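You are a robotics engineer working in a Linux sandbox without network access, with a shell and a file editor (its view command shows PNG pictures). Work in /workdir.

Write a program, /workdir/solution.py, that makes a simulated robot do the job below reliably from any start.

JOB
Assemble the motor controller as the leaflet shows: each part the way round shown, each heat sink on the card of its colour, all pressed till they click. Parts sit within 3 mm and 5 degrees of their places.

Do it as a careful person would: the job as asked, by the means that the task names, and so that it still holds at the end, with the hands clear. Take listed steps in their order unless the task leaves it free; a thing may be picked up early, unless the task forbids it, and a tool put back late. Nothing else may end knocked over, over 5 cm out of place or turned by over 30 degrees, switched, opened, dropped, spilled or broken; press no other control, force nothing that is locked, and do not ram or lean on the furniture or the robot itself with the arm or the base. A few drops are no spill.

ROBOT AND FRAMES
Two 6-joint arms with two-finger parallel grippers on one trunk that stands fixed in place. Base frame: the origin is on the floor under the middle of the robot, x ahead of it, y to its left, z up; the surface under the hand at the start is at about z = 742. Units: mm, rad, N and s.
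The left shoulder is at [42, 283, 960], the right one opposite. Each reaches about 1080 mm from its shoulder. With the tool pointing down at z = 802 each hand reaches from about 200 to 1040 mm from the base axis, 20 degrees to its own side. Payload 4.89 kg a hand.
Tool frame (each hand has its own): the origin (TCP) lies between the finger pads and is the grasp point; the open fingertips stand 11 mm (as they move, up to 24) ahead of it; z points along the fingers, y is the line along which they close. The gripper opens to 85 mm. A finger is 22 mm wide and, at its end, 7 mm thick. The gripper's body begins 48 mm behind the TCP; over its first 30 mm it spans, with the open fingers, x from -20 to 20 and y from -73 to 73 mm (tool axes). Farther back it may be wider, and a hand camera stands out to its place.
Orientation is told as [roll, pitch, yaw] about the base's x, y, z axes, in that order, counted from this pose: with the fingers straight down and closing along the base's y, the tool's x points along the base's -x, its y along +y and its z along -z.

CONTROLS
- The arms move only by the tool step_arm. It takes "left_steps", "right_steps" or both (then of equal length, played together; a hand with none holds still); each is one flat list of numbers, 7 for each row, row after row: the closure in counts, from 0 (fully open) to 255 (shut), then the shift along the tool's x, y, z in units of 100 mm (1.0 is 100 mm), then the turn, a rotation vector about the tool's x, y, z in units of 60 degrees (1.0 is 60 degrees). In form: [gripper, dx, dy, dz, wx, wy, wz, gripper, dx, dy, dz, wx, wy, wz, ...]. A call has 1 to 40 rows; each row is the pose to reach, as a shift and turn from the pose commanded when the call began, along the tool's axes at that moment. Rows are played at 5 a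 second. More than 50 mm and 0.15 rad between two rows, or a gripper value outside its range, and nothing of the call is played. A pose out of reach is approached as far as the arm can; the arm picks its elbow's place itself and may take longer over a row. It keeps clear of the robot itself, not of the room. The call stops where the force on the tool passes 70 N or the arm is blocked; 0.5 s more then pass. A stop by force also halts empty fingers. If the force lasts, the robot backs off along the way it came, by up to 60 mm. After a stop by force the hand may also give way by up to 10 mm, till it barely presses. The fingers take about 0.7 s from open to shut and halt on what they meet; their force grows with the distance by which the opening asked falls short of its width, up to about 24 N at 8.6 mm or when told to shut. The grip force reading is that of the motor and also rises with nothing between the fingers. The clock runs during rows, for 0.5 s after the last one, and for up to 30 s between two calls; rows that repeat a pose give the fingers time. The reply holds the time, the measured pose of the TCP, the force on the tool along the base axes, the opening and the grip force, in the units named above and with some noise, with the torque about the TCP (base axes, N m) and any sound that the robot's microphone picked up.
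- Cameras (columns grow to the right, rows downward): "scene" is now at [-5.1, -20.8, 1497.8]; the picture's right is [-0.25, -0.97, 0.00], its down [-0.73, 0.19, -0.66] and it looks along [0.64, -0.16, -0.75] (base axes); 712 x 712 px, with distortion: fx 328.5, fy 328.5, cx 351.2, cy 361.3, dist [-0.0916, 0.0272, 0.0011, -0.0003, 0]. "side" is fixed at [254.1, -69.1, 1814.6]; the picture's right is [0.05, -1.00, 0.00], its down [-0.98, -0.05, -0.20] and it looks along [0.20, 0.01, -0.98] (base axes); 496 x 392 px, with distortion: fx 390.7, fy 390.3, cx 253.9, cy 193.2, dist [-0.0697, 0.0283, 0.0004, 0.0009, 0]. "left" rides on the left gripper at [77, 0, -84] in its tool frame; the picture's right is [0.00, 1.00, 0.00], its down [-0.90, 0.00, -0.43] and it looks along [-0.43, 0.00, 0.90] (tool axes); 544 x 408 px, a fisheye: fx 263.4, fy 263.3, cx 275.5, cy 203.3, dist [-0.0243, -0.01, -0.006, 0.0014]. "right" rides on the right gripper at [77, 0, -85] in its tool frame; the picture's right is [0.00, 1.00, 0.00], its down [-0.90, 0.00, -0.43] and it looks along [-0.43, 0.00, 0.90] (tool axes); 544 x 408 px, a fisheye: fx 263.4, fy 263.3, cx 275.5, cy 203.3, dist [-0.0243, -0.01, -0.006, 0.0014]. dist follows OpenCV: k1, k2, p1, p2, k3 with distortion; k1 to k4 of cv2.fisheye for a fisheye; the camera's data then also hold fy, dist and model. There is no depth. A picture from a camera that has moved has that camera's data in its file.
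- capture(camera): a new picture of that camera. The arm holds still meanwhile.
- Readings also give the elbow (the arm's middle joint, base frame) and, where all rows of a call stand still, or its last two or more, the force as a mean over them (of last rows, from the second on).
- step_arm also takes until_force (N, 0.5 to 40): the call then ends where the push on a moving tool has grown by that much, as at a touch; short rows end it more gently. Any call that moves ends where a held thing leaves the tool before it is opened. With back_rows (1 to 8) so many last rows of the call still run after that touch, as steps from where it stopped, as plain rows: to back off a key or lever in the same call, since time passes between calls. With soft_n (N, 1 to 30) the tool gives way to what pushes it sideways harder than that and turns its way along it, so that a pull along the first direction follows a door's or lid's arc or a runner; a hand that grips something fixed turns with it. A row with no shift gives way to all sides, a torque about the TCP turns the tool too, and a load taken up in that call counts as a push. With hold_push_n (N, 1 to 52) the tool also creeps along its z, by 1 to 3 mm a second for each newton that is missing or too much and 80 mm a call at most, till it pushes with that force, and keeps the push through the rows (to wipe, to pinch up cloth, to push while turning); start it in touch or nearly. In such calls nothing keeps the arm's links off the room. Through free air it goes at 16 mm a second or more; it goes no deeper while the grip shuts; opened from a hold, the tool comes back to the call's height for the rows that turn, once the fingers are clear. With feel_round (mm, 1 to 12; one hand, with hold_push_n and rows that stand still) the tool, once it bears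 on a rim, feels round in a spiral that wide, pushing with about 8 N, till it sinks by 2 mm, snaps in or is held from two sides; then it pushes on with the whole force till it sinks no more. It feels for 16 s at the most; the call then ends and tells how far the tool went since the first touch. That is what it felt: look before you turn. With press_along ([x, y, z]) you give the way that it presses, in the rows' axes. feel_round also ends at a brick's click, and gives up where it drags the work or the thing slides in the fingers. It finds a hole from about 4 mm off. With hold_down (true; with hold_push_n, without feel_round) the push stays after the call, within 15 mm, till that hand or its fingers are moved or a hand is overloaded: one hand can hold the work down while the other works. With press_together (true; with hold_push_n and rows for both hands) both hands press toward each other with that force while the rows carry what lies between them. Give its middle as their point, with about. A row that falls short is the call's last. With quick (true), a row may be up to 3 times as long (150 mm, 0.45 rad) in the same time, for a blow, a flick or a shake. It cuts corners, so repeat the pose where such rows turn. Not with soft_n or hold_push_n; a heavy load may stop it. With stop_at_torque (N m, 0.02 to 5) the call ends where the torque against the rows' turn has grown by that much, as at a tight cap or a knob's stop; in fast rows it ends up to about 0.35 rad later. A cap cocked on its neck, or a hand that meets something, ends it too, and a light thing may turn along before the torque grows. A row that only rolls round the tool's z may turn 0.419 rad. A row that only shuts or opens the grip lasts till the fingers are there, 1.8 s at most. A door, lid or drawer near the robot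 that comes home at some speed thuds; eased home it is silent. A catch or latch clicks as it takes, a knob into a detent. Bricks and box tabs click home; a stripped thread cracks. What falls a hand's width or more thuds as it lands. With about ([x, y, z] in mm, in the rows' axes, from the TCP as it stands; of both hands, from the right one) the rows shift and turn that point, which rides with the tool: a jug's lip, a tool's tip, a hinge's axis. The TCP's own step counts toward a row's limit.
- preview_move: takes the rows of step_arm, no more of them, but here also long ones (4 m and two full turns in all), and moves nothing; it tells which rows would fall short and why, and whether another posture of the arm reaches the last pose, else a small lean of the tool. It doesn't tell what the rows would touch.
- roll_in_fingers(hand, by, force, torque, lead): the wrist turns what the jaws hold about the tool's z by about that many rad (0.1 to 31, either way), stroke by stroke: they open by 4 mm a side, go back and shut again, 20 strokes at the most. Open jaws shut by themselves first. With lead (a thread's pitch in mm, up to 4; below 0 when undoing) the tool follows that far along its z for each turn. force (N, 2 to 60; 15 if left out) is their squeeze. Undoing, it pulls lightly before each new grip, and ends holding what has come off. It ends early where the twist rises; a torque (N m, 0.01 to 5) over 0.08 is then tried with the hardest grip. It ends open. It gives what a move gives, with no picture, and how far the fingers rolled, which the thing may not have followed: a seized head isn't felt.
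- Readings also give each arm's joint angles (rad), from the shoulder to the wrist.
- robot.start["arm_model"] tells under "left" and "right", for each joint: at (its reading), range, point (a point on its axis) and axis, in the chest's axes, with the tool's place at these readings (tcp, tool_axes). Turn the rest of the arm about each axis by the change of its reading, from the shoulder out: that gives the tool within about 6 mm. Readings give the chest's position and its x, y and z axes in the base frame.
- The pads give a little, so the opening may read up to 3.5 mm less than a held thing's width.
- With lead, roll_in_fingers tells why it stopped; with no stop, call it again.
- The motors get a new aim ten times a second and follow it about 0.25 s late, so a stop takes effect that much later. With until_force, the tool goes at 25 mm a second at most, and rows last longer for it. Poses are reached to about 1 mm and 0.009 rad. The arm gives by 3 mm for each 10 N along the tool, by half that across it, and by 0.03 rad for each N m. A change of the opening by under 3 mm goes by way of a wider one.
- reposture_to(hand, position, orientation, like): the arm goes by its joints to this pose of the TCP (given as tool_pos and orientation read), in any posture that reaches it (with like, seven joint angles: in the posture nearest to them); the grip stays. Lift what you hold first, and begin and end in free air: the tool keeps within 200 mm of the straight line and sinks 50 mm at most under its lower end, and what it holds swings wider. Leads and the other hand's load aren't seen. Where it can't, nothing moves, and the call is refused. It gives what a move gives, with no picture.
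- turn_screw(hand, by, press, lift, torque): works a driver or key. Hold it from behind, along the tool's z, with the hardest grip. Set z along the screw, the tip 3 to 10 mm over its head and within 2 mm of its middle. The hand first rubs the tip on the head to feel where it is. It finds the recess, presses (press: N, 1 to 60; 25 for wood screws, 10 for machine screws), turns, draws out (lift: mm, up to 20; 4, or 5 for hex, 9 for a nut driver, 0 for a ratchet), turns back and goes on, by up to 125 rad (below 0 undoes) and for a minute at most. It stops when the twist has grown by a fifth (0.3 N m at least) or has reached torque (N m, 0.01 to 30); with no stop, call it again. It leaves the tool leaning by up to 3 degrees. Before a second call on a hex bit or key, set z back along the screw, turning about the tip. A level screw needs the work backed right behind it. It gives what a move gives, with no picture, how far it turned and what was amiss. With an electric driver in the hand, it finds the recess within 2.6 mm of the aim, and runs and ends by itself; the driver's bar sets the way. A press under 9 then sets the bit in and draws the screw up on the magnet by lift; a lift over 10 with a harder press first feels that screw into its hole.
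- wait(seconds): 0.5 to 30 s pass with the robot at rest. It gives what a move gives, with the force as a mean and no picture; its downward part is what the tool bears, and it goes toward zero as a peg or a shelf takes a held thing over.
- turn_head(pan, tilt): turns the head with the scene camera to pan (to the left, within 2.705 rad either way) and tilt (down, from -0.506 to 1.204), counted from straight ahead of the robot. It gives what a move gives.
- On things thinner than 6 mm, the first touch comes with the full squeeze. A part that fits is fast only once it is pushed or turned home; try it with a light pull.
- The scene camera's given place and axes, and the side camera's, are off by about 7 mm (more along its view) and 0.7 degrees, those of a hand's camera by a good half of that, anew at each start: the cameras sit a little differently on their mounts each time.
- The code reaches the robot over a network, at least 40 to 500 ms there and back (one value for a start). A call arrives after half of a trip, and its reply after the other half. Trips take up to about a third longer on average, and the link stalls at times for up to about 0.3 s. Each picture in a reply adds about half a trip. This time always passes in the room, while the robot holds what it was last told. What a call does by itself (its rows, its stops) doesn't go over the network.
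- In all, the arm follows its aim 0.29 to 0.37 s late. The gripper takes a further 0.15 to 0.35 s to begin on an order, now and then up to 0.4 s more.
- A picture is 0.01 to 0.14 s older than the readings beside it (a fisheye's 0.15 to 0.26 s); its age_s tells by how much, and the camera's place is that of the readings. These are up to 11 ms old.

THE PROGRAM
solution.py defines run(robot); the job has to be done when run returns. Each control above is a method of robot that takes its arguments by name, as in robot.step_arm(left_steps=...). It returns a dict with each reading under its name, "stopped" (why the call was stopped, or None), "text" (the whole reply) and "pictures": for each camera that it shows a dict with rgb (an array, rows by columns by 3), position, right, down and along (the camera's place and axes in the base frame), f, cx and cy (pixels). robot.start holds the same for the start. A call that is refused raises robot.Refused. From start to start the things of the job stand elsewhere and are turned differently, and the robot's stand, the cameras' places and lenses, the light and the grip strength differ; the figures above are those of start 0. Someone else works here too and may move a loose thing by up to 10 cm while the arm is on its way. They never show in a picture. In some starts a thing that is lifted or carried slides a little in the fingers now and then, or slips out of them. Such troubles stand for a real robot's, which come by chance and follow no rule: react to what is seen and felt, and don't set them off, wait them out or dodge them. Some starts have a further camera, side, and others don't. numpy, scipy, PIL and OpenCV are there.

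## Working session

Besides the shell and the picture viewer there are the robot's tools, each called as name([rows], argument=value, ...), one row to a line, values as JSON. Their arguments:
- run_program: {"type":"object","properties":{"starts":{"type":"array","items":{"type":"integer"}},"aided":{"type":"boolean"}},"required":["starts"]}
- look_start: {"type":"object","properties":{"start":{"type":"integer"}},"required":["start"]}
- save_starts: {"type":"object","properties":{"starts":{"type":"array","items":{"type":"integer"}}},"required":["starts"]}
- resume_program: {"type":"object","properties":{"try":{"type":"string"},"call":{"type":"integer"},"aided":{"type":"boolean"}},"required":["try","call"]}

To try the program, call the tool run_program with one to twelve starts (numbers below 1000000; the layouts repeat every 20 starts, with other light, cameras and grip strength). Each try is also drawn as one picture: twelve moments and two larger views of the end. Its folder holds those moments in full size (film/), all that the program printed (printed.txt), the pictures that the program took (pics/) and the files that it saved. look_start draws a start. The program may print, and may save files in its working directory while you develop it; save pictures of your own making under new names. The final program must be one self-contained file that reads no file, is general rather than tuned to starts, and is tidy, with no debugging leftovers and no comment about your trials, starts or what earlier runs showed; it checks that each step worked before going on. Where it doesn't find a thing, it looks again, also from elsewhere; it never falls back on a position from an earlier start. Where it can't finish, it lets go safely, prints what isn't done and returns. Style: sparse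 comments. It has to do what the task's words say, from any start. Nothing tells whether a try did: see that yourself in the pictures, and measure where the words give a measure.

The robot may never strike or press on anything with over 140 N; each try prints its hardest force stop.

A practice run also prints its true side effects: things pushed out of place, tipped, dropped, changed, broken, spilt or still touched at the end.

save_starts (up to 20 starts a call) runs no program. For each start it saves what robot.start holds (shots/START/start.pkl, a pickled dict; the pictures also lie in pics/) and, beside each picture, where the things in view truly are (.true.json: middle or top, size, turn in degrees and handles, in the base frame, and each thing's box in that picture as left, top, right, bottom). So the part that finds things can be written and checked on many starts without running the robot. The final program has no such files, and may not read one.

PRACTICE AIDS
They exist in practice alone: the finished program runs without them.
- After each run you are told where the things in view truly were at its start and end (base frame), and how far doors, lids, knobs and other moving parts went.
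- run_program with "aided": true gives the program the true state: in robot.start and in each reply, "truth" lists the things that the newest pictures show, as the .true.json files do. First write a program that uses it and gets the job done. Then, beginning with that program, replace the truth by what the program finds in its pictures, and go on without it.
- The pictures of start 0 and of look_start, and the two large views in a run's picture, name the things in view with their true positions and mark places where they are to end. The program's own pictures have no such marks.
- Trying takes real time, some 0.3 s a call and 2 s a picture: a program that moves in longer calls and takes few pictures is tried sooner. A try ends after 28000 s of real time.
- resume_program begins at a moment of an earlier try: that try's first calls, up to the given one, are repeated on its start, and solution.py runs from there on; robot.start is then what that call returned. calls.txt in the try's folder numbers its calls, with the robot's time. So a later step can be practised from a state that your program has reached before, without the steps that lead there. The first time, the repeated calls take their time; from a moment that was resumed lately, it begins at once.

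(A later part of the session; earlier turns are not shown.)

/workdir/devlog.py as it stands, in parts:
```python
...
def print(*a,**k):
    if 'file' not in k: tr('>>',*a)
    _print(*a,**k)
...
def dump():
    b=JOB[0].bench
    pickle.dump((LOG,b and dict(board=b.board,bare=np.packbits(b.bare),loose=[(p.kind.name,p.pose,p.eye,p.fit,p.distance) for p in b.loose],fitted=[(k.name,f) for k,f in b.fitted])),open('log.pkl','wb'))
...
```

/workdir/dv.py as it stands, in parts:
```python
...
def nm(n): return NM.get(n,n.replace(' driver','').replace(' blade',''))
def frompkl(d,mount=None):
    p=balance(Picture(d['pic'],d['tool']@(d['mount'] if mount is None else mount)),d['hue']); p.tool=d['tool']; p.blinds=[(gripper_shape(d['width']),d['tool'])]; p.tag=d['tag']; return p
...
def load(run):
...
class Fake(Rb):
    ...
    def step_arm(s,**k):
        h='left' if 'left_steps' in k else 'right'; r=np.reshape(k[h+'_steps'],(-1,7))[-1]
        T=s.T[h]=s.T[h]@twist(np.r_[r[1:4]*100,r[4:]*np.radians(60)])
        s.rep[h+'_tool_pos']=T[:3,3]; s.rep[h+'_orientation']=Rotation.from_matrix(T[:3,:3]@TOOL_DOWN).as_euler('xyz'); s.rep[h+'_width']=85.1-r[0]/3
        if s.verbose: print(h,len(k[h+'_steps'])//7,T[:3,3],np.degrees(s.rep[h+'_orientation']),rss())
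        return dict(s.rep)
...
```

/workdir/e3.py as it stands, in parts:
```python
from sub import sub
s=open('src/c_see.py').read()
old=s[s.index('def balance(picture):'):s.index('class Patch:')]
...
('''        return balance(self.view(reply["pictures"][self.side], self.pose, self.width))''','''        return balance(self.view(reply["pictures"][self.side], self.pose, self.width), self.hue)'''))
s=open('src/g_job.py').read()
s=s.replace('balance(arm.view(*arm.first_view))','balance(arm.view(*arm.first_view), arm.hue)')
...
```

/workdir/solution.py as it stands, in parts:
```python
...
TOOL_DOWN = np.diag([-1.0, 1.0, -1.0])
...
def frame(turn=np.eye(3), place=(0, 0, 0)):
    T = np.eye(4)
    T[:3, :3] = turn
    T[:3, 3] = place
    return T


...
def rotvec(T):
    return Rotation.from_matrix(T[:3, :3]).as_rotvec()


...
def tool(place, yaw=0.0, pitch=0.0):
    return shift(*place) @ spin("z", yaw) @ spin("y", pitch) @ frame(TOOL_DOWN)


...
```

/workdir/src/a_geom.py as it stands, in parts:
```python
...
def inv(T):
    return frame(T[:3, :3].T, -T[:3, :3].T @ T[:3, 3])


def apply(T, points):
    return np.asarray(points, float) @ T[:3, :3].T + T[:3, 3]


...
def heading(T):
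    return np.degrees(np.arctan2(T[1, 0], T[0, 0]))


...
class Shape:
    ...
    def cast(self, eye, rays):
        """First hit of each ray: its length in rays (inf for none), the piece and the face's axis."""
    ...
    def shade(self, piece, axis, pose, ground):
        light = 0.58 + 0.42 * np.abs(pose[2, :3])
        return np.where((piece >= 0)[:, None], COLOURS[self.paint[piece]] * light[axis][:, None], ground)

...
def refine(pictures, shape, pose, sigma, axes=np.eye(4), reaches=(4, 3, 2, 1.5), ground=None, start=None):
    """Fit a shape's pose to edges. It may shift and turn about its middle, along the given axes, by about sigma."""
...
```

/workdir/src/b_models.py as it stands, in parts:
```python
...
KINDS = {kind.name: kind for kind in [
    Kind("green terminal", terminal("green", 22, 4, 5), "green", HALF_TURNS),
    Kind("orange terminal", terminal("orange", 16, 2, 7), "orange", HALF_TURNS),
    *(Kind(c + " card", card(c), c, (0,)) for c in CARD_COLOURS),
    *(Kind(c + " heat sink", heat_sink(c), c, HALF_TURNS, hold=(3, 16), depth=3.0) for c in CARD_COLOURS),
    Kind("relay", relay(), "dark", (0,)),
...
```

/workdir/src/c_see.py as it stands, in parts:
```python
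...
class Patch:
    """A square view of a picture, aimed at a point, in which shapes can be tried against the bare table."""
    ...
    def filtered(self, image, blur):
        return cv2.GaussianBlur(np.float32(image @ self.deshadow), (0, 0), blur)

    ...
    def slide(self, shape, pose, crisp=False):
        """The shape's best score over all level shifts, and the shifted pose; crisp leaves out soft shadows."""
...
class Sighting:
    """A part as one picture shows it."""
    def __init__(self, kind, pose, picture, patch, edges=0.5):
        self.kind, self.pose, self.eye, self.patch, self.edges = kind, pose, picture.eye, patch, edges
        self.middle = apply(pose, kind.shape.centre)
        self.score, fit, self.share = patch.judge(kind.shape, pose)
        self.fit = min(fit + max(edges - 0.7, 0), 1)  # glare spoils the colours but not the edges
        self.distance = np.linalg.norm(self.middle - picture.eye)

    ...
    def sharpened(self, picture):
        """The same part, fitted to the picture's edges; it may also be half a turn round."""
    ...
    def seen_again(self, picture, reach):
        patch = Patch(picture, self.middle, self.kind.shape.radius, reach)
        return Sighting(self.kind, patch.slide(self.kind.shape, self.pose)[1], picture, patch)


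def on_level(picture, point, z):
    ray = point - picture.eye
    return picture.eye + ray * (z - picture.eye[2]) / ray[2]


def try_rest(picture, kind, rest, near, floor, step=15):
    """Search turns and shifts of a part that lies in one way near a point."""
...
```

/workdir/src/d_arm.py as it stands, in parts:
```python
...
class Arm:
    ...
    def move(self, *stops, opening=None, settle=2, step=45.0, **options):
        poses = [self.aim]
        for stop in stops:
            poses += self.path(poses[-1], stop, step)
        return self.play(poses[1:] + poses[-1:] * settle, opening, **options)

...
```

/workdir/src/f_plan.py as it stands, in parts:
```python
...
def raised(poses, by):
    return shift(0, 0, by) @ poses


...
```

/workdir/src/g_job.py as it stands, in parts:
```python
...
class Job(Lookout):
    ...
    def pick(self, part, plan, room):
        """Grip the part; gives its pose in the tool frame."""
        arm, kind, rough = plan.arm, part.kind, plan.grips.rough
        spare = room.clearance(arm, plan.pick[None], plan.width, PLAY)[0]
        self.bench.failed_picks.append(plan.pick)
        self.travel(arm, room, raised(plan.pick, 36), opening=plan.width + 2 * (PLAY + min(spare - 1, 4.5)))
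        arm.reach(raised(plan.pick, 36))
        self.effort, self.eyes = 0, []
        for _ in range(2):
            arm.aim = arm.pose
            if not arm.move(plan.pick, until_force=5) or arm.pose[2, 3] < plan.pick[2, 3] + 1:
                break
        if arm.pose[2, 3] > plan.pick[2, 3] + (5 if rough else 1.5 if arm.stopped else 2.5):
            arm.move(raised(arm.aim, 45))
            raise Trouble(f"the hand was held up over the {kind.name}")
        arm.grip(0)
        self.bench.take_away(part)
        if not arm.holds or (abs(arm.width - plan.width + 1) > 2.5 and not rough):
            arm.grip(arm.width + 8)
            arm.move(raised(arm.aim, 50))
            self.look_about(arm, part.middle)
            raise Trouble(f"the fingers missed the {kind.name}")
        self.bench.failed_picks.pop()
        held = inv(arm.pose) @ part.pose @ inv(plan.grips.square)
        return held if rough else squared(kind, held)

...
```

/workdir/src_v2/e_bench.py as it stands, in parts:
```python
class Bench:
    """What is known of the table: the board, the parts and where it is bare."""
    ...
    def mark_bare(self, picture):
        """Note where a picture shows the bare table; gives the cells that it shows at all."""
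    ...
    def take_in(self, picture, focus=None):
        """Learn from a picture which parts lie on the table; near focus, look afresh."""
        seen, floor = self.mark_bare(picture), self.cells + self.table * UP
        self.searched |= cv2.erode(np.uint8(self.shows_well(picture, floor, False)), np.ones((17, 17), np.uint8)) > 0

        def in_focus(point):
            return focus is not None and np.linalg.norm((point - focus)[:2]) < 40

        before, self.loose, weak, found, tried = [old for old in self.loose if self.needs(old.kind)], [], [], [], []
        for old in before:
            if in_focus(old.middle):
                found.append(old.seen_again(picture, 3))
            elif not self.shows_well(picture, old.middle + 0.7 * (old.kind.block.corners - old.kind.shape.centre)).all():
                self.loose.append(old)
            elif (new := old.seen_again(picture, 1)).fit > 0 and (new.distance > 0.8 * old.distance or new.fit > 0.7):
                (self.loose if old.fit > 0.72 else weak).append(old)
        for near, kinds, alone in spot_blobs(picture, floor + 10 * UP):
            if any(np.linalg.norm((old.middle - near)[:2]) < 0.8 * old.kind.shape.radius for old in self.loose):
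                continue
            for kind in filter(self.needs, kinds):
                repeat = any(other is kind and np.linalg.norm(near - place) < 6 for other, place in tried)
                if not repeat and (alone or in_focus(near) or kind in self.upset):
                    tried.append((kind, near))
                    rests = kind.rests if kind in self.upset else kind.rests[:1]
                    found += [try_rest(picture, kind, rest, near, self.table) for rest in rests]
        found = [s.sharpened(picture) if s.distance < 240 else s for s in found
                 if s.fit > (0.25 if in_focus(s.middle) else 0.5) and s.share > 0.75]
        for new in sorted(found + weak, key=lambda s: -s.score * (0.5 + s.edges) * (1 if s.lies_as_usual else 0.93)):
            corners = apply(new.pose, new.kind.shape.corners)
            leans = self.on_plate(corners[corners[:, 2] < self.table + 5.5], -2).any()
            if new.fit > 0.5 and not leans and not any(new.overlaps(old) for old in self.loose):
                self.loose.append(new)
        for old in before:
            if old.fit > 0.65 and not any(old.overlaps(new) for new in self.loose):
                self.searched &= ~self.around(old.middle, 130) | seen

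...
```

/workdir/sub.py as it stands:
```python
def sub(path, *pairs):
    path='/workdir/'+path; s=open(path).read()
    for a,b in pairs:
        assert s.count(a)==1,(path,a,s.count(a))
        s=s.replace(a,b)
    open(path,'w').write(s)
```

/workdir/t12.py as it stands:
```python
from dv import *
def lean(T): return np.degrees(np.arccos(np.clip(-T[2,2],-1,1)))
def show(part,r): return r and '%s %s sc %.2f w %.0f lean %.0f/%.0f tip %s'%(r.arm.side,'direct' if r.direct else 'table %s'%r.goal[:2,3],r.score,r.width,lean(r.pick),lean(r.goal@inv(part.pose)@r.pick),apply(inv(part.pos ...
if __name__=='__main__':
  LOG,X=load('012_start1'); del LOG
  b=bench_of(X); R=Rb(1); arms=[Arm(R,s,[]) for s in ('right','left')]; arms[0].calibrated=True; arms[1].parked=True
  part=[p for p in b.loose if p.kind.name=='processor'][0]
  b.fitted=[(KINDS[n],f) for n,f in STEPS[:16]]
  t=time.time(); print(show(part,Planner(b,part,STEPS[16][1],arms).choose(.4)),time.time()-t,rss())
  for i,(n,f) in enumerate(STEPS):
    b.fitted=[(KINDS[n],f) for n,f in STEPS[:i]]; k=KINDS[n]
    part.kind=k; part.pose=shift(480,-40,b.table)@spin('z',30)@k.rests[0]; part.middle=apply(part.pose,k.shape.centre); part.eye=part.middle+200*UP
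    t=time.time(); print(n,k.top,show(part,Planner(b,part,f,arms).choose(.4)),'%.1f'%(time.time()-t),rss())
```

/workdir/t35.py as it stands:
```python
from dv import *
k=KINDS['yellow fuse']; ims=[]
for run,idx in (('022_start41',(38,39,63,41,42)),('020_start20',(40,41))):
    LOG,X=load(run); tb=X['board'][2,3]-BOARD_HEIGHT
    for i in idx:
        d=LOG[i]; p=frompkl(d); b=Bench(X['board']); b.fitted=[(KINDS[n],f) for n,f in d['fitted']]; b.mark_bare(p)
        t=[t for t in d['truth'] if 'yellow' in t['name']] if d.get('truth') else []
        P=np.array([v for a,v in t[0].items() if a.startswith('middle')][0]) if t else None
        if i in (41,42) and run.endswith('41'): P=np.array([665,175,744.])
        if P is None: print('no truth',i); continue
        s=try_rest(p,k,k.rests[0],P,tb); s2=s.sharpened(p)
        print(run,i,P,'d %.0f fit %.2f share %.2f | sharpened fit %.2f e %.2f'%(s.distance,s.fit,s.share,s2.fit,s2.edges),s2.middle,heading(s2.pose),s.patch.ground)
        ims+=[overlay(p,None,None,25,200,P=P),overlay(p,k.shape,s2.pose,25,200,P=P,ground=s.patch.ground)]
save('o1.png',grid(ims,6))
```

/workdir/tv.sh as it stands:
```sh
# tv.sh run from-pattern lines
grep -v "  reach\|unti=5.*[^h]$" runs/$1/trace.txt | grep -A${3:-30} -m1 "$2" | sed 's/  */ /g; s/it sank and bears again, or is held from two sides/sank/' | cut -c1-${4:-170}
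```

```bash
cd /workdir && sed -i "s/P=np.array(\[v for a,v in t\[0\].items() if a.startswith('middle')\]\[0\]) if t else None/P=np.array(t[0]['centre']) if t else None/" t35.py && python3 t35.py
```

```text
022_start41 38 [557.  32. 744.] d 198 fit 0.69 share 1.00 | sharpened fit 0.79 e 0.80 [556.62  32.4  743.9 ] 47.22201477402718 [119.83 157.42 180.  ]
022_start41 39 [557.  32. 744.] d 213 fit -1.03 share 1.00 | sharpened fit -0.95 e 0.81 [556.96  32.61 743.9 ] 45.209658722239055 [139.47 182.54 208.96]
022_start41 63 [557.  32. 744.] d 203 fit -0.74 share 1.00 | sharpened fit -0.68 e 0.76 [557.4   32.37 743.9 ] 46.2397918139157 [135.25 177.29 202.79]
022_start41 41 [665. 175. 744.] d 222 fit 0.79 share 1.00 | sharpened fit 0.76 e 0.33 [665.36 175.33 743.9 ] -134.05146220433932 [104.28 138.04 157.5 ]
022_start41 42 [665. 175. 744.] d 208 fit -1.09 share 1.00 | sharpened fit -1.15 e 0.30 [665.52 184.41 743.9 ] -42.44722383682445 [109.82 142.88 162.16]
020_start20 40 [384.  39. 744.] d 187 fit 0.88 share 1.00 | sharpened fit 1.00 e 0.90 [383.88  38.51 743.9 ] 90.179218861386 [127.42 166.54 191.02]
020_start20 41 [384.  39. 744.] d 198 fit 0.48 share 1.00 | sharpened fit 0.67 e 0.86 [384.23  37.99 743.89] 89.86705625845761 [149.52 194.68 221.48]
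```

View /workdir/o1.png

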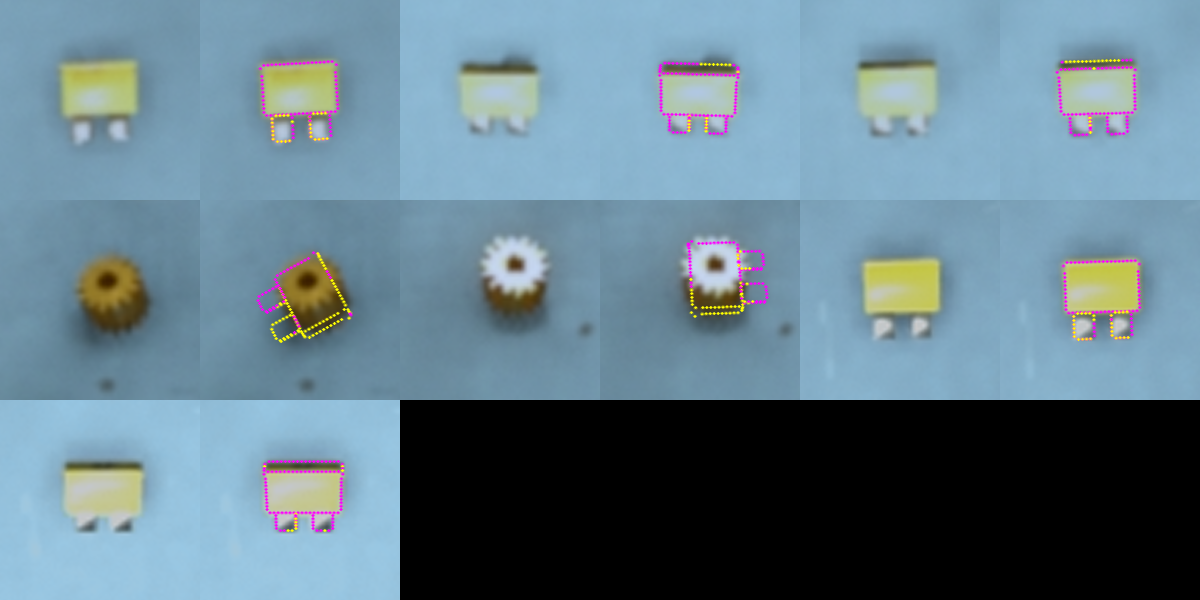

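```bash
cd /workdir && cat t16.py; cat t17.py | head -30
```

```text
from dv import *
from t12 import show
for run,name,at,step in (('013_start2','relay',(897,-399),12),('013_start2','red fuse',(885,-474),13),('013_start3','green terminal',(838,-426),2),('013_start3','red fuse',(750,-268),13),('013_start15','red fuse',(710,-332),13),('013_start4','red heat sink',None,7)):
    LOG,X=load(run); del LOG
    b=bench_of(X); R=Rb(int(run.split('start')[1])); arms=[Arm(R,s,[]) for s in ('right','left')]; arms[0].calibrated=True; arms[1].parked=True
    P=[p for p in b.loose if p.kind.name==name and (at is None or np.linalg.norm(p.middle[:2]-at)<30)]
    print(run,name,[(p.middle,p.pose[2,:3],round(heading(p.pose)),round(p.fit,2)) for p in P])
    if not P: continue
    part=P[0]; b.fitted=[(KINDS[n],f) for n,f in STEPS[:step]]
    t=time.time(); print('   ',show(part,Planner(b,part,arms).choose(STEPS[step][1],.4)),'%.1f'%(time.time()-t),rss())
    t=time.time(); r=Planner(b,part,arms).clear_away(); print('   ',show(part,r),r and round(angle(r.grips.square)),'%.1f'%(time.time()-t),rss())
from dv import *
# dry run of hunt code on stored pictures
LOG,X=load('013_start19'); b=bench_of(X)
P=[d for d in LOG if d['tag']!='insert' and d['hand']=='right' and 95<d['call']<600]
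b.fitted=[(KINDS[n],f) for n,f in P[-1]['fitted']]
R=Fake(19,False); job=Job(R); job.bench=b; job.right.calibrated=True; job.right.mount=P[0]['mount']; job.left.parked=True
def picture(self=job.right):
    d=min(P,key=lambda d:np.linalg.norm((d['tool']@d['mount'])[:3,3]-(self.pose@self.mount)[:3,3])+100*(not Bench.shows_well(frompkl(d),np.array([[753.,-183,775]]),False)[0])); P[:]=[e for e in P if e is not d]; print('pic',d['call'],self.pose[:3,3]); return frompkl(d)
job.right.picture=picture
k=KINDS['green terminal']; b.loose=[p for p in b.loose if p.kind is not k]
t=time.time(); S=job.suspects(k,b.on_plate(b.cells,25),3); print(S,time.time()-t,rss())
p=job.examine(k,S[0]); print(p and (p.middle,p.pose[2,:3],p.fit),time.time()-t)
from t12 import show
r=Planner(b,p,job.arms).clear_away(); print(show(p,r),time.time()-t,rss())
```

```bash
cd /workdir && cat > t36.py <<'EOF'
from dv import *
import dv,os
mode=sys.argv[1]
if mode!='old':
    G=np.array([205,220,240.]); A=float(sys.argv[2])
    def draw(self, shape, pose, points):
        back = inv(pose)
        _, piece, axis = shape.cast(apply(back, self.eye), (points - self.eye).reshape(-1, 3) @ back[:3, :3].T)
        inside = (piece >= 0)[:, None]
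        colour = shape.shade(piece, axis, pose, 0)
        level = inside * np.abs(pose[2, axis])[:, None]
        layers = colour - inside * self.ground, 0.3 * colour, A * level*(G-colour)
        return [self.filtered(layer.reshape(points.shape), self.blur) for layer in layers], inside.reshape(points.shape[:2])
    Patch.draw=draw
out=[]
for run in ('022_start41','020_start20','022_start35','022_start10','018_start12','020_start15','022_start17'):
    LOG,X=load(run)
    for i,d in enumerate(LOG[:75]):
        if d['tag'] in('insert','calibrate') or (run.endswith('35') and i>36): continue
        p=frompkl(d); b=Bench(X['board']); b.fitted=[(KINDS[n],f) for n,f in d['fitted']]; b.take_in(p)
        T=[(nm(t['name']),np.array(t['centre'])) for t in d['truth'] or []]
        for s in b.loose:
            ok=any(n==s.kind.name and np.linalg.norm((c-s.middle)[:2])<8 for n,c in T)
            out.append((run,i,s.kind.name,*s.middle[:2],s.fit,s.edges,s.distance,ok))
    del LOG
pickle.dump(out,open(f'fits_{mode}.pkl','wb'))
EOF
(python3 t36.py old & python3 t36.py new 0.27; wait); cat > t37.py <<'EOF'
import pickle,numpy as np,sys
for m in sys.argv[1:]:
    O=pickle.load(open(f'fits_{m}.pkl','rb')); print(m)
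    for k in sorted({o[2] for o in O}):
        t=np.array([o[5] for o in O if o[2]==k and o[-1]]); f=np.array([o[5] for o in O if o[2]==k and not o[-1]])
        print('  %-18s true %3d'%(k,len(t)),np.percentile(t,[5,25,50]).round(2) if len(t) else '','false %3d'%len(f),np.sort(f)[-4:].round(2))
EOF
python3 t37.py old new
```

```text
Still running in the background as job /tmp/bash_jobs.1000/9f68d152a359 (pid 8128).
```

```bash
sleep 120; cat /tmp/bash_jobs.1000/9f68d152a359/stdout /tmp/bash_jobs.1000/9f68d152a359/stderr; ps aux | grep t36 | head; free -m
```

```text
old
  blue card          true  47 [0.64 0.74 0.78] false   0 []
  blue heat sink     true  57 [0.9  0.93 0.94] false   3 [0.57 0.68 0.79]
  display            true   0  false  83 [1. 1. 1. 1.]
  green terminal     true 117 [0.78 0.85 0.89] false   2 [0.67 0.69]
  knob               true   0  false 169 [1. 1. 1. 1.]
  orange terminal    true  32 [0.91 0.95 1.  ] false  11 [0.81 0.82 0.82 0.83]
  processor          true  47 [0.62 0.78 0.83] false   0 []
  purple card        true  38 [0.71 0.82 0.87] false   0 []
  purple heat sink   true  67 [0.81 0.89 0.91] false   3 [0.53 0.56 0.65]
  red card           true  28 [0.88 0.92 0.94] false   3 [0.5  0.52 0.62]
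  red fuse           true  59 [0.91 0.93 0.95] false  10 [0.77 0.85 0.87 0.91]
  red heat sink      true  36 [0.91 0.95 0.96] false   0 []
  relay              true 169 [0.71 0.85 0.89] false   2 [0.52 0.62]
  yellow fuse        true  74 [0.75 0.9  0.95] false  40 [0.82 0.82 0.83 0.84]
new
  blue card          true  46 [0.66 0.75 0.78] false   2 [0.52 0.72]
  blue heat sink     true  57 [0.9  0.93 0.94] false   5 [0.51 0.59 0.68 0.79]
  display            true   0  false 103 [1. 1. 1. 1.]
  green terminal     true 117 [0.75 0.84 0.88] false   1 [0.72]
  knob               true   0  false 158 [1. 1. 1. 1.]
  orange terminal    true  32 [0.89 0.95 1.  ] false   8 [0.81 0.82 0.82 0.83]
  processor          true  47 [0.64 0.78 0.83] false   2 [0.52 0.56]
  purple card        true  38 [0.72 0.83 0.87] false   0 []
  purple heat sink   true  67 [0.82 0.89 0.92] false   3 [0.58 0.58 0.67]
  red card           true  28 [0.88 0.92 0.94] false   2 [0.52 0.61]
  red fuse           true  58 [0.91 0.94 0.95] false  14 [0.81 0.85 0.87 0.92]
  red heat sink      true  37 [0.89 0.95 0.96] false   2 [0.5  0.54]
  relay              true 161 [0.76 0.85 0.9 ] false   1 [0.56]
  yellow fuse        true  78 [0.75 0.91 0.95] false  46 [0.82 0.82 0.83 0.85]
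agent     8487  0.0  0.0   4320  2652 ?        S    05:00   0:00 grep t36
               total        used        free      shared  buff/cache   available
Mem:            3984         362        3239          13         619        3622
Swap:              0           0           0
```

```bash
cd /workdir && cat > e4.py <<'EOF'
from sub import sub
sub('src/c_see.py',
('''        self.fit = min(fit + max(edges - 0.7, 0), 1)  # glare spoils the colours but not the edges
''','''        self.fit = min(fit + max(edges - 0.7, 0), 1)
'''),
('''        return Sighting(self.kind, patch.slide(self.kind.shape, self.pose)[1], picture, patch)
''','''        return Sighting(self.kind, patch.slide(self.kind.shape, self.pose)[1], picture, patch)

    def followed(self, picture):
        """The same part in a closer picture; where glare spoils its colours, the edges vouch for it."""
        new = self.seen_again(picture, 3)
        new = new.sharpened(picture) if new.distance < 240 else new
        new.fit = max(new.fit, 0.65 * (new.edges > 0.7)) * (new.share > 0.75)
        return new
'''))
sub('src/e_bench.py',
('''                found.append(old.seen_again(picture, 3))
''','''                rivals.append(old.followed(picture))
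'''),
('before, self.loose, weak, found, tried','before, self.loose, rivals, found, tried'),
('(self.loose if old.fit > 0.72 else weak)','(self.loose if old.fit > 0.72 else rivals)'),
('sorted(found + weak,','sorted(found + rivals,'))
EOF
python3 e4.py && cat > t38.py <<'EOF'
from dv import *
for run,idx in (('022_start41',(38,39)),('022_start41',(38,63)),('020_start20',(40,41))):
    LOG,X=load(run); b=Bench(X['board']); b.fitted=[(KINDS[n],f) for n,f in LOG[idx[0]]['fitted']]
    P=np.array([t['centre'] for t in LOG[idx[0]]['truth'] if 'yellow' in t['name']][0])
    for i in idx:
        b.take_in(frompkl(LOG[i]),P); print(i,[(s.middle,round(s.fit,2),round(s.edges,2),s.certain,round(heading(s.pose))) for s in b.loose if s.kind.name=='yellow fuse'])
EOF
python3 t38.py; bash tv.sh 022_start22 "== red fuse" 60 200 | grep -v "^.*search"
```

```text
38 [(array([669.09, 231.98, 743.89]), np.float64(0.75), 0.5, np.False_, -170), (array([670.72, 182.26, 743.89]), np.float64(0.83), 0.5, np.False_, -130), (array([556.61,  32.4 , 743.9 ]), np.float64(0.78), 0.79, True, 47)]
39 [(array([669.09, 231.98, 743.89]), np.float64(0.75), 0.5, np.False_, -170), (array([670.72, 182.26, 743.89]), np.float64(0.83), 0.5, np.False_, -130)]
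38 [(array([669.09, 231.98, 743.89]), np.float64(0.75), 0.5, np.False_, -170), (array([670.72, 182.26, 743.89]), np.float64(0.83), 0.5, np.False_, -130), (array([556.61,  32.4 , 743.9 ]), np.float64(0.78), 0.79, True, 47)]
63 [(array([669.09, 231.98, 743.89]), np.float64(0.75), 0.5, np.False_, -170), (array([670.72, 182.26, 743.89]), np.float64(0.83), 0.5, np.False_, -130)]
40 [(array([383.88,  38.51, 743.9 ]), 1, 0.9, True, 90)]
41 [(array([384.23,  37.99, 743.9 ]), np.float64(0.66), 0.85, True, 90)]
 574 #268 ===== red fuse (98, 20, 2.6) cpu 100 329
 574 #268 clear_away right sc 1.67 w 5 lean 30 tilt -1 at [ 893.7 -484. 767.9] to [ 855.1 -438. ] up [-0.5 0. -0.9]
 574 #268 plan [ 885.1 -473.7 744.3] fit 0.93 e 0.50 d 240 up 0.05 yaw -55 right RAKE sc 1.67 w 5 lean 30/80 tip [25.4 2.7 7.4]
 586 #271 pic 34 approach right 
 586 #271 clear_away right sc 1.68 w 5 lean 30 tilt -1 at [ 893.6 -483.4 767.9] to [ 855. -437.4] up [-0.5 0. -0.9]
 586 #271 plan [ 885. -473.1 744.3] fit 1.00 e 0.79 d 171 up 0.05 yaw -54 right RAKE sc 1.68 w 5 lean 30/80 tip [25.4 2.7 7.9]
 604 #277 unti=3 [ 895.8 -481.1 769.7] F [-0.1 0.1 0. ] w 3.9 
 608 #278 unti=6 [ 854.4 -438.3 770.6] F [-0.6 0. -0.1] w 3.9 
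 614 #282 pic 35 look_about right 
 614 #282 clear_away right sc 1.83 w 21 lean 6 tilt 0 at [ 846.4 -435. 768.6] to [495.5 -40. ] up [0. 1. 0.1]
 614 #282 plan [ 844.8 -435.3 744.3] fit 1.00 e 0.93 d 188 up 0.05 yaw -47 right table [495.5 -40. ] up 0.05 sc 1.83 w 21 lean 6/6 tip [3. 0.3 9.5]
 626 #284 pic 36 approach right 
 626 #284 clear_away right sc 1.84 w 21 lean 6 tilt 0 at [ 846.3 -435.1 768.5] to [495.5 -40. ] up [0. 1. 0.1]
 626 #284 plan [ 844.7 -435.4 744.3] fit 1.00 e 0.76 d 191 up 0.05 yaw -47 right table [495.5 -40. ] up 0.05 sc 1.84 w 21 lean 6/6 tip [3. 0.3 9.5]
 651 #294 pic 37 look_about right 
 651 #294 >> TROUBLE the fingers missed the red fuse
 651 #294 plan [ 871.1 -419.2 744.3] fit 1.00 e 0.84 d 190 up 0.05 yaw -24 right table [486. 40.5] up 0.05 sc 1.89 w 18 lean 3/3 tip [-0. -1. 11.7]
 664 #296 pic 38 approach right 
 664 #296 plan [ 871. -419. 744.3] fit 1.00 e 0.83 d 195 up 0.05 yaw -24 right table [488.8 -56.2] up 0.05 sc 1.90 w 18 lean 3/3 tip [ 0. -1. 11.7]
 691 #307 pic 39 look_about right 
 691 #307 >> TROUBLE the fingers missed the red fuse
 691 #307 plan [ 875. -420.1 744.3] fit 1.00 e 0.87 d 184 up 0.05 yaw -25 right table [488.8 -56.2] up 0.05 sc 1.28 w 18 lean 3/3 tip [ 0. -1. 10.7]
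 702 #309 pic 40 approach right 
 702 #309 plan [ 875.5 -420. 744.3] fit 1.00 e 0.92 d 193 up 0.05 yaw -25 right table [488.8 -56.2] up 0.05 sc 1.28 w 18 lean 3/3 tip [-0. -1. 10.7]
 725 #316 picked w 18.7
 737 #320 unti=2 [496.1 -49.4 767.3] F [ 0. -0.8 0.4] w 18.7 touch 
 744 #325 pic 41 look_about right 
 744 #325 plan [496. -49. 744.3] fit 1.00 e 0.84 d 189 up 0.05 yaw 135 right direct sc 0.41 w 18 lean 62/25 tip [-0. 6.3 9.7]
 758 #328 pic 42 approach right 
 758 #328 plan [496.5 -49. 744.3] fit 1.00 e 0.99 d 197 up 0.05 yaw 135 right direct sc 0.45 w 18 lean 62/25 tip [-0. 6.3 9.7]
 775 #336 picked w 18.8
 782 #340 pic 43 insert right 
 782 #340 grip moved [0.4 0.3 0.3] [ 0.1 1.4 -0.1] q 0.97
 786 #342 unti=4 [ 666.9 -248.7 803.2] F [0.7 1.1 0.4] w 18.8 touch 
 789 #343 hold=14 feel=3 [ 666.1 -248.1 796.7] F [-0.9 0.5 0.4] w 18.8 snap sank [[-0.5, 0.7, -6.2]]
 792 #345 board q 0.72
 792 #345 ===== yellow fuse (98, -12, 2.6) cpu 183 455
 792 #345 plan [ 660.9 -292.5 744.3] fit 0.92 e 0.50 d 260 up 0.05 yaw 180 right table [486. 40.5] up 0.05 sc 1.69 w 18 lean 3/3 tip [-0. -1. 6.7]
 806 #348 pic 44 approach right 
 806 #348 plan [ 661.2 -291.2 744.3] fit 0.89 e 0.57 d 193 up 0.06 yaw 176 right table [488.8 -56.2] up 0.05 sc 1.57 w 18 lean 7/7 tip [-0. -0.4 3.5]
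 830 #356 picked w 18.5
 839 #360 unti=2 [493.7 -52.3 767.7] F [-0.1 0.5 0.1] w 18.5 touch 
 846 #365 pic 45 look_about right 
 846 #365 plan [499.6 -46.1 744.3] fit 0.98 e 0.76 d 188 up 0.06 yaw -44 right direct sc 0.36 w 18 lean 57/30 tip [-0. 5.7 10.6]
 860 #368 pic 46 approach right 
 860 #368 plan [499.8 -46. 744.3] fit 1.00 e 0.94 d 198 up 0.05 yaw -45 right direct sc 0.41 w 18 lean 57/30 tip [-0. 5.7 10.6]
 878 #376 picked w 19.0
 886 #380 pic 47 insert right 
 886 #380 grip moved [0.7 0. 0. ] [ 0.1 -0.4 -0. ] q 0.81
 892 #384 unti=4 [ 634.7 -247.8 802.1] F [ 0.5 -1.3 -2.8] w 19.0 touch 
 895 #385 hold=14 feel=3 [ 633.6 -247.9 797.1] F [-1.5 0.9 0.8] w 19.0 snap sank [[-0.7, -0.1, -3.9]]
 898 #387 board q 0.62
 898 #387 ===== display (-34, -49, 0.5) cpu 212 526
 898 #387 plan [830.6 3.1 748.2] fit 0.78 e 0.50 d 314 up 1.00 yaw -120 right direct sc 1.76 w 28 lean 0/0 tip [0. 0. 4.2]
 903 #390 pic 48 approach right 
 903 #390 plan [831.4 2.9 748.2] fit 0.97 e 0.74 d 194 up 1.00 yaw -123 right direct sc 1.77 w 28 lean 0/0 tip [ 0. -0. 4.2]
 917 #395 picked w 28.2
 923 #399 pic 49 insert right 
 923 #399 grip moved [ 0.2 0.2 -0.5] [ 0.1 -0.9 0. ] q 0.60
 929 #403 unti=4 [ 617.2 -115.1 797.3] F [-3. 1.2 2. ] w 28.2 touch 
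 932 #404 hold=14 feel=3 [ 616.5 -115.7 789.7] F [-0.4 0.5 0.7] w 28.2 snap sank [[-0.7, -0.6, -7.0]]
```

```bash
cd /workdir && sed -n '/pic 36/,/picked/p' runs/022_start22/trace.txt | cut -c1-200; grep -n "^ *\(28[5-9]\|29[0-4]\|30[0-7]\)\b" runs/022_start22/calls.txt | cut -c1-220 | head -30; cat > t39.py <<'EOF'
from dv import *
LOG,X=load('022_start41'); b=Bench(X['board']); b.fitted=[(KINDS[n],f) for n,f in LOG[38]['fitted']]
P=np.array([557,32,744.]); b.take_in(frompkl(LOG[38]),P); old=[s for s in b.loose if s.certain and s.kind.name=='yellow fuse'][0]
for i in (39,63):
    p=frompkl(LOG[i]); b.mark_bare(p); n=old.seen_again(p,3); print(n.middle,n.fit,n.score); 
    n=old.followed(p); print(n.middle,n.fit,n.edges,heading(n.pose))
    print(refine([p],old.kind.shape,old.pose,(2, 2, 0.1, 0.003, 0.003, 0.1),reaches=(3,2,1.5),ground=n.patch.ground)[1])
EOF
python3 t39.py
```

```text
 626 #284 pic 36 approach right  
 626 #284 clear_away right sc 1.84 w 21 lean 6 tilt 0 at [ 846.3 -435.1  768.5] to [495.5 -40. ] up [0.  1.  0.1]
 626 #284 plan [ 844.7 -435.4  744.3] fit 1.00 e 0.76 d 191 up 0.05 yaw -47 right table [495.5 -40. ] up 0.05 sc 1.84 w 21 lean 6/6 tip [3.  0.3 9.5]
 639 #287   reach [ 846.3 -435.1  804.5] err [0.4 0.1 0.4] [ 0.1 -0.2 -0.1]
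 641 #288    unti=5 [ 847.3 -434.   769. ] F [-0.5 -0.2  1.3] w 28.0   
 651 #294 pic 37 look_about right  
 651 #294 >> TROUBLE the fingers missed the red fuse
 651 #294 plan [ 871.1 -419.2  744.3] fit 1.00 e 0.84 d 190 up 0.05 yaw -24 right table [486.   40.5] up 0.05 sc 1.89 w 18 lean 3/3 tip [-0.  -1.  11.7]
 664 #296 pic 38 approach right  
 664 #296 plan [ 871.  -419.   744.3] fit 1.00 e 0.83 d 195 up 0.05 yaw -24 right table [488.8 -56.2] up 0.05 sc 1.90 w 18 lean 3/3 tip [ 0.  -1.  11.7]
 680 #300   reach [ 870.6 -419.8  803.7] err [-0.5 -0.1 -0.5] [ 0.  -0.3  0.2]
 682 #301    unti=5 [ 871.4 -420.   768.6] F [ 0.1  0.4 -0.3] w 28.7   
 691 #307 pic 39 look_about right  
 691 #307 >> TROUBLE the fingers missed the red fuse
 691 #307 plan [ 875.  -420.1  744.3] fit 1.00 e 0.87 d 184 up 0.05 yaw -25 right table [488.8 -56.2] up 0.05 sc 1.28 w 18 lean 3/3 tip [ 0.  -1.  10.7]
 702 #309 pic 40 approach right  
 702 #309 plan [ 875.5 -420.   744.3] fit 1.00 e 0.92 d 193 up 0.05 yaw -25 right table [488.8 -56.2] up 0.05 sc 1.28 w 18 lean 3/3 tip [-0.  -1.  10.7]
 721 #314   reach [ 875.5 -420.   803.6] err [ 0.2 -0.4  0.4] [0.2 0.  0.4]
 724 #315    unti=5 [ 875.7 -419.8  767.7] F [-0.2 -0.7  0.3] w 29.1   
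 725 #316   picked w 18.7
285:285 635.7 s step_arm
286:286 637.1 s step_arm
287:287 638.6 s step_arm
288:288 641.3 s step_arm
289:289 643.4 s step_arm
290:290 645.2 s step_arm
291:291 646.8 s step_arm
292:292 648.6 s step_arm
293:293 651.3 s step_arm
294:294 651.5 s capture
300:300 679.5 s step_arm
301:301 682.2 s step_arm
302:302 684.2 s step_arm
303:303 686.0 s step_arm
304:304 687.6 s step_arm
305:305 689.4 s step_arm
306:306 691.2 s step_arm
307:307 691.5 s capture
[557.22  31.82 743.9 ] -1.0123670435094612 -778664.3148600935
[556.96  32.6  743.9 ] 0.65 0.7958841185968877 44.9848790183328
0.8041349131592009
[557.63  32.35 743.9 ] -0.7338222304085517 -648265.6137818149
[557.41  32.37 743.9 ] 0.65 0.75541680922202 46.11178202647417
0.7602141914017704
```

```bash
cd /workdir && cat > e5.py <<'EOF'
from sub import sub
sub('src/c_see.py',
('''        new.fit = max(new.fit, 0.65 * (new.edges > 0.7)) * (new.share > 0.75)
        return new
''','''        if new.edges > 0.7:
            new.fit, new.score = max(new.fit, 0.65), max(new.score, self.score)
        new.fit *= new.share > 0.75
        return new
'''))
sub('src/g_job.py',
('''        for _ in range(2):
            arm.aim = arm.pose
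            if not arm.move(plan.pick, until_force=5) or''','''        flat = apply(part.pose, kind.shape.corners)[:, 2].max() < self.bench.table + 8 and not plan.direct
        for _ in range(2):
            arm.aim = arm.pose
            if not arm.move(raised(plan.pick, -1.2 * flat), until_force=5) or'''))
EOF
python3 e5.py; python3 t38.py | cut -c1-30,150-; grep -B8 -A22 -m1 "TROUBLE" runs/022_start43/trace.txt | cut -c1-200
```

```text
38 [(array([669.09, 231.98, 7430), (array([556.61,  32.4 , 743.9 ]), np.float64(0.78), 0.79, True, 47)]
39 [(array([669.09, 231.98, 7430), (array([556.96,  32.6 , 743.9 ]), np.float64(0.65), 0.8, True, 45)]
38 [(array([669.09, 231.98, 7430), (array([556.61,  32.4 , 743.9 ]), np.float64(0.78), 0.79, True, 47)]
63 [(array([669.09, 231.98, 7430), (array([557.41,  32.37, 743.9 ]), np.float64(0.65), 0.76, True, 46)]
40 [(array([383.88,  38.51, 74
41 [(array([384.23,  37.99, 74
  58 #18 ===== green terminal (-90, 58, 1) cpu 31 272
  58 #18 plan [ 837.4 -426.3  752.7] fit 0.87 e 0.50 d 252 up 1.00 yaw 25 right direct sc 1.75 w 22 lean 8/7 tip [-0.  -3.4 11.9]
  63 #20 pic 8 approach right  
  63 #20 plan [ 838.1 -425.3  752.8] fit 0.74 e 0.77 d 214 up 1.00 yaw 22 right direct sc 1.60 w 22 lean 7/7 tip [ 0.  -3.4 11.9]
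  71 #23   reach [ 838.2 -425.5  814. ] err [ 0.2  0.3 -0.4] [-0.2  0.1 -0.3]
  74 #24    unti=5 [ 839.2 -426.4  778.3] F [ 0.  -0.2  0.7] w 28.2   
  76 #25   picked w 21.9
  78 #27     [ 836.4 -425.2  837.6] F [ 0.2 -1.  -2.7] w 0.0  the held thing left the tool 
  78 #27 >> TROUBLE stopped on the way: stopped in row 2 (right hand): the held thing left the tool; the commanded pose 
  82 #29 pic 9 look_about right  
  82 #29 plan [ 383.3 -201.6  752.7] fit 0.87 e 0.50 d 364 up 1.00 yaw 65 right direct sc 1.95 w 22 lean 0/0 tip [ 0.   0.  11.5]
  92 #31 pic 10 approach right  
  92 #31 plan [ 381.2 -203.   752.8] fit 0.88 e 0.84 d 211 up 1.00 yaw 62 right direct sc 1.95 w 22 lean 0/0 tip [ 0.  -0.  11.5]
 101 #34   reach [ 381.1 -203.   813.7] err [-0.2  0.3  0.4] [-0.2 -0.1 -0.1]
 104 #35    unti=5 [ 380.8 -203.2  776.9] F [-0.8  0.5  0.4] w 34.8   
 105 #36   picked w 21.9
 110 #40 pic 11 insert right  
 110 #40   grip moved [ 0.   0.2 -0.1] [-0.2  0.   0.2] q 0.65
 114 #43   reach [622.5 -59.7 810.4] err [-0.9 -0.5 -0. ] [-0.4 -0.2 -0.2]
 116 #44    unti=4 [622.4 -59.7 799.8] F [ 0.8 -0.5 -1.5] w 21.9 snap touch 
 118 #45    hold=14 [622.3 -59.7 799.7] F [-1.8 -3.3 14.6] w 21.9   
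 120 #46     [622.3 -59.6 799.6] F [ 0.1 -0.1 -0.8] w 26.1 pop  
 121 #47   board q 0.60
 134 #51    unti=6 [624.  -60.9 809.7] F [-0.6  0.9  1.3] w 0.0 snap touch 
 135 #52    hold=20 [624.1 -60.8 809.5] F [-4.5 -1.3 19.7] w 0.0   
 136 #53 ===== green terminal (-42, 58, 1) cpu 50 363
 136 #53 plan [ 628.1 -379.9  752.7] fit 0.86 e 0.50 d 321 up 1.00 yaw 0 right direct sc 1.93 w 22 lean 0/0 tip [ 0.   0.  11.5]
 140 #55 pic 12 approach right  
 140 #55 plan [ 627.2 -381.4  752.7] fit 1.00 e 1.00 d 213 up 1.00 yaw -1 right direct sc 1.93 w 22 lean 0/0 tip [ 0.   0.  11.5]
 147 #59   reach [ 627.2 -381.4  813.7] err [ 0.   0.5 -0.2] [ 0.  -0.4 -0.1]
 150 #60    unti=5 [ 626.7 -383.2  778.1] F [-0.3 -0.9 -0.6] w 34.0   
```

```bash
cd /workdir && for r in runs/018_* runs/020_* runs/022_*; do awk -v r=$r '/=====/{p=$4" "$5} /pop/{print r,p,"|",$0; n=3; next} n>0 && /snap|TROUB|=====/{print "      ",$0; n=0}' $r/trace.txt; done | sed 's/  */ /g; s/runs.//; s/it sank and bears again, or is held from two sides/sank/' | cut -c1-150
```

```text
018_start12 blue heat | 412 #194 [ 626.6 -155.7 805.3] F [-0.9 -0.4 0.1] w 34.4 pop 
 427 #202 ===== relay (54, 20, 1) cpu 103 335
018_start12 knob (98, | 828 #386 [ 567.4 -246.8 793.7] F [ 1.1 1.1 -0.5] w 21.1 pop 
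 836 #391 unti=6 [ 566.8 -247.7 810.5] F [0. 0.2 1. ] w 0.1 snap touch 
018_start16 purple heat | 1879 #530 [ 629. -157.6 805.2] F [-0.9 -0.5 -0.4] w 32.6 pop 
 1893 #538 ===== blue heat sink (6, 12, 10.5) cpu 1023 460
018_start6 red heat | 473 #213 [577.1 -56.6 805.4] F [ 0.2 -0.7 -0.6] w 23.9 pop 
 480 #217 unti=6 [576.3 -60. 815.8] F [0.4 0.4 0. ] w 0.1 snap touch 
020_start20 orange terminal | 222 #98 [ 622.8 -226.2 800.2] F [-0.4 0.8 -0.5] w 17.1 pop 
 230 #103 unti=6 [ 622.4 -227.5 809.6] F [-0.1 0.6 0.3] w 0.3 snap touch 
020_start33 blue heat | 454 #221 [ 625.8 -205.1 807.4] F [ 0.3 -0.4 0. ] w 33.6 pop 
 467 #228 ===== relay (54, 20, 1) cpu 96 367
022_start43 green terminal | 120 #46 [622.3 -59.6 799.6] F [ 0.1 -0.1 -0.8] w 26.1 pop 
 134 #51 unti=6 [624. -60.9 809.7] F [-0.6 0.9 1.3] w 0.0 snap touch 
```

```bash
cd /workdir && ls runs/019_start16 runs/017_start19; cat runs/019_start16/printed.txt | cut -c1-250 | head -40; for r in 018_start12 020_start33; do grep -B9 -A8 -m1 " pop" runs/$r/trace.txt | cut -c1-170; done; ls probe*
```

```text
runs/017_start19:
calls.txt
film
film.png
pics
printed.txt
solution.py

runs/019_start16:
calls.txt
film
film.png
pics
printed.txt
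solution.py
{'stopped': None, 'time': 783.1, 'left_tool_pos': [494.0, -401.9, 889.2], 'left_orientation': [0.058, 0.51, -3.022], 'left_wrist_force': [0.8, 0.0, 0.5], 'left_torque': [-0.01, -0.01, 0.01], 'left_width': 29.6, 'left_grip_force': 0.0, 'left_joint ang
time: 783.1
left_tool_pos: [494.0, -401.9, 889.2]
left_orientation: [0.058, 0.51, -3.022]
left_wrist_force: [0.8, 0.0, 0.5]
left_torque: [-0.01, -0.01, 0.01]
left_width: 29.6
left_grip_force: 0.0
left_joint angles: [1.051, 1.145, 0.0, 0.585, 2.0, 2.011, -2.047]
left_elbow: [247.2, 80.1, 1134.0]
right_tool_pos: [710.7, -89.1, 791.3]
right_orientation: [0.014, 0.045, 0.258]
right_wrist_force: [0.5, 0.7, -0.4]
right_torque: [0.03, -0.01, 0.0]
right_width: 58.8
right_grip_force: 0.2
right_joint angles: [0.281, 0.796, 0.0, 1.37, 2.121, 1.555, 0.023]
right_elbow: [348.0, -329.1, 1256.4]
right hand out of reach, approached as far as the arm can: row 1 (row 1: the arm would meet the other arm; short by 21.0 mm and 0.0 rad)
right joints allow a turn about the tool's z of: [2.967, -2.967]
chest position: [0.1, 0.2, 960.0]
chest axes: [[1.0, 0.0, 0.0], [0.0, 1.0, 0.0], [0.0, 0.0, 1.0]]
head pan, ti
right hand would fall short: row 1, 2 (row 1: the arm would meet the other arm; short by 15.0 mm and 0.0 rad; no clear posture reaches the last pose from here; it does with the tool turned by [0.14, 0.227, 0.0] rad about the base axes)
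 387 #180 plan [564.6  43.7 750.1] fit 1.00 e 0.80 d 193 up 1.00 yaw 10 right direct sc 1.86 w 30 lean 0/0 tip [ 0.  -0.   6.5]
 393 #183   reach [564.6  43.7 808. ] err [-0.3  0.2 -0. ] [0.3 0.1 0.1]
 396 #184    unti=5 [565.   43.6 772.6] F [0.1 0.7 0.2] w 43.5   
 398 #185   picked w 29.8
 404 #189 pic 26 insert right  
 404 #189   grip moved [-0.2  0.3 -0.4] [0.1 1.5 0.3] q 0.71
 407 #191   reach [ 626.6 -155.7  810.3] err [ 0.4 -0.4 -0.5] [0.1 0.1 0. ]
 408 #192    unti=4 [ 626.6 -156.   806.2] F [ 0.2 -1.   0.7] w 29.8 snap touch 
 410 #193    hold=14 [ 626.6 -155.7  805.2] F [-2.  -0.4 12.6] w 29.8   
 412 #194     [ 626.6 -155.7  805.3] F [-0.9 -0.4  0.1] w 34.4 pop  
 414 #195   board q 0.68
 422 #199    unti=6 [ 627.3 -156.   815.7] F [-0.9  0.3  0.6] w 0.1  touch 
 424 #200    hold=20 [ 627.4 -156.   815.5] F [-5.7 -1.3 20.7] w 0.1   
 426 #201    hold=35 [ 627.4 -156.   815.4] F [-8.6 -2.5 34.2] w 0.1   
 427 #202 ===== relay (54, 20, 1) cpu 103 335
 427 #202 plan [ 440.4 -310.1  756.1] fit 0.98 e 0.80 d 198 up 1.00 yaw 73 right direct sc 2.03 w 16 lean 0/0 tip [ 0.  0. 11.]
 430 #204 pic 27 approach right  
 430 #204 plan [ 440.1 -310.6  756.1] fit 0.86 e 0.69 d 192 up 1.00 yaw 75 right direct sc 2.03 w 16 lean 0/0 tip [-0.  0. 11.]
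 425 #206 plan [704.5  28.6 750. ] fit 0.82 e 0.68 d 186 up 1.00 yaw 57 right direct sc 1.84 w 30 lean 0/0 tip [0.  0.  6.5]
 432 #210   reach [704.5  28.6 808. ] err [-0.1 -0.1 -0.1] [ 0.1 -0.1  0.3]
 435 #211    unti=5 [704.2  28.2 772.5] F [1.2 0.1 0.3] w 42.5   
 437 #212   picked w 29.9
 444 #216 pic 29 insert right  
 444 #216   grip moved [0.2 0.2 0.1] [-0.1  4.1  0.2] q 0.74
 448 #218   reach [ 625.7 -205.4  811.2] err [-0.1 -0.  -0.4] [ 0.1 -0.2 -0. ]
 449 #219    unti=4 [ 625.5 -205.2  808.4] F [1.2 0.9 2.1] w 29.9  touch 
 452 #220    hold=14 feel=3 [ 625.8 -205.   807.4] F [0.5 0.1 1.1] w 29.9 snap it sank and bears again, or is held from two sides [[0.1, -0.4, -0.7]]
 454 #221     [ 625.8 -205.1  807.4] F [ 0.3 -0.4  0. ] w 33.6 pop  
 455 #222   board q 0.73
 462 #225    unti=6 [ 627.1 -205.8  815.7] F [ 0.  -0.2  0.7] w 0.0  touch 
 464 #226    hold=20 [ 627.2 -205.8  815.5] F [-4.9 -0.8 17.8] w 0.0   
 466 #227    hold=35 [ 627.2 -205.8  815.4] F [-9.1 -3.5 34.8] w 0.0   
 467 #228 ===== relay (54, 20, 1) cpu 96 367
 467 #228 plan [ 428.8 -277.8  756.1] fit 1.00 e 0.85 d 216 up 1.00 yaw 151 right direct sc 2.02 w 16 lean 0/0 tip [-0.  0. 11.]
 471 #230 pic 30 approach right  
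 471 #230 plan [ 428.4 -277.4  756.1] fit 0.90 e 0.84 d 188 up 1.00 yaw 151 right direct sc 2.04 w 16 lean 0/0 tip [-0.  0. 11.]
probe.py
probe2.py
probe3.py
probe4.py
```

```bash
cd /workdir && python3 -c "
from dv import *
L,X=pickle.load(open('runs/018_start12/log.pkl','rb')); T=L[26]['tool']; print(repr(Rotation.from_matrix(T[:3,:3]).as_rotvec().tolist()), L[26]['part'])" && sed -n 190,204p runs/018_start12/calls.txt
```

```text
[0.007861538293338494, 3.129586487570593, -0.006306125968353434] blue heat sink
190 405.4 s step_arm
191 406.8 s step_arm
192 408.2 s step_arm
193 410.2 s step_arm
194 412.4 s step_arm
195 413.6 s step_arm
196 415.2 s step_arm
197 418.6 s step_arm
198 420.0 s step_arm
199 422.1 s step_arm
200 424.1 s step_arm
201 426.1 s step_arm
202 427.2 s step_arm
203 430.5 s step_arm
204 430.6 s capture
```

```bash
cd /workdir && cat > probe5.py <<'EOF'

np.set_printoptions(precision=1,suppress=True)
def run(robot):
    S=robot.start; T=frame(Rotation.from_euler('xyz',S['right_orientation']).as_matrix()@TOOL_DOWN,S['right_tool_pos']); aim=[T]
    def go(poses,w,**k):
        rows=[]
        for P in poses:
            s=inv(aim[0])@P; rows+=[float(np.clip(3*(85.1-w),0,255)),*map(float,s[:3,3]/100),*map(float,rotvec(s)/np.radians(60))]
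        r=robot.step_arm(right_steps=rows,**k); aim[0]=poses[-1]
        return r
    def line(b,n=14):
        a=aim[0]; rv=rotvec(b@inv(a))
        return [frame(Rotation.from_rotvec(rv*t).as_matrix()@a[:3,:3],a[:3,3]+(b[:3,3]-a[:3,3])*t) for t in np.arange(1,n+1)/n]+[b]*2
    for y in (-155.7,-107.7):
        G=tool((626.8,y,805.6),0)
        go(line(raised(G,35)),36); go(line(G,6),36); r=go([G]*3,0); print('grip',y,r['right_width'],r['right_tool_pos'],r.get('heard'))
        for h in (1,2,3,4,5):
            r=go([raised(G,h)]*3,0); print('  pull',h,np.array(r['right_tool_pos']),np.array(r['right_wrist_force']),r.get('heard'))
        r=go([raised(G,-1)]*4,0); print('  back',np.array(r['right_tool_pos']),np.array(r['right_wrist_force']),r.get('heard'))
        r=go([raised(G,-1)]*4,36); print('  open',r.get('heard')); go(line(raised(G,35),5),36)
EOF
cat src/[a-y]_*.py probe5.py > solution.py
```

```text
(no output)
```

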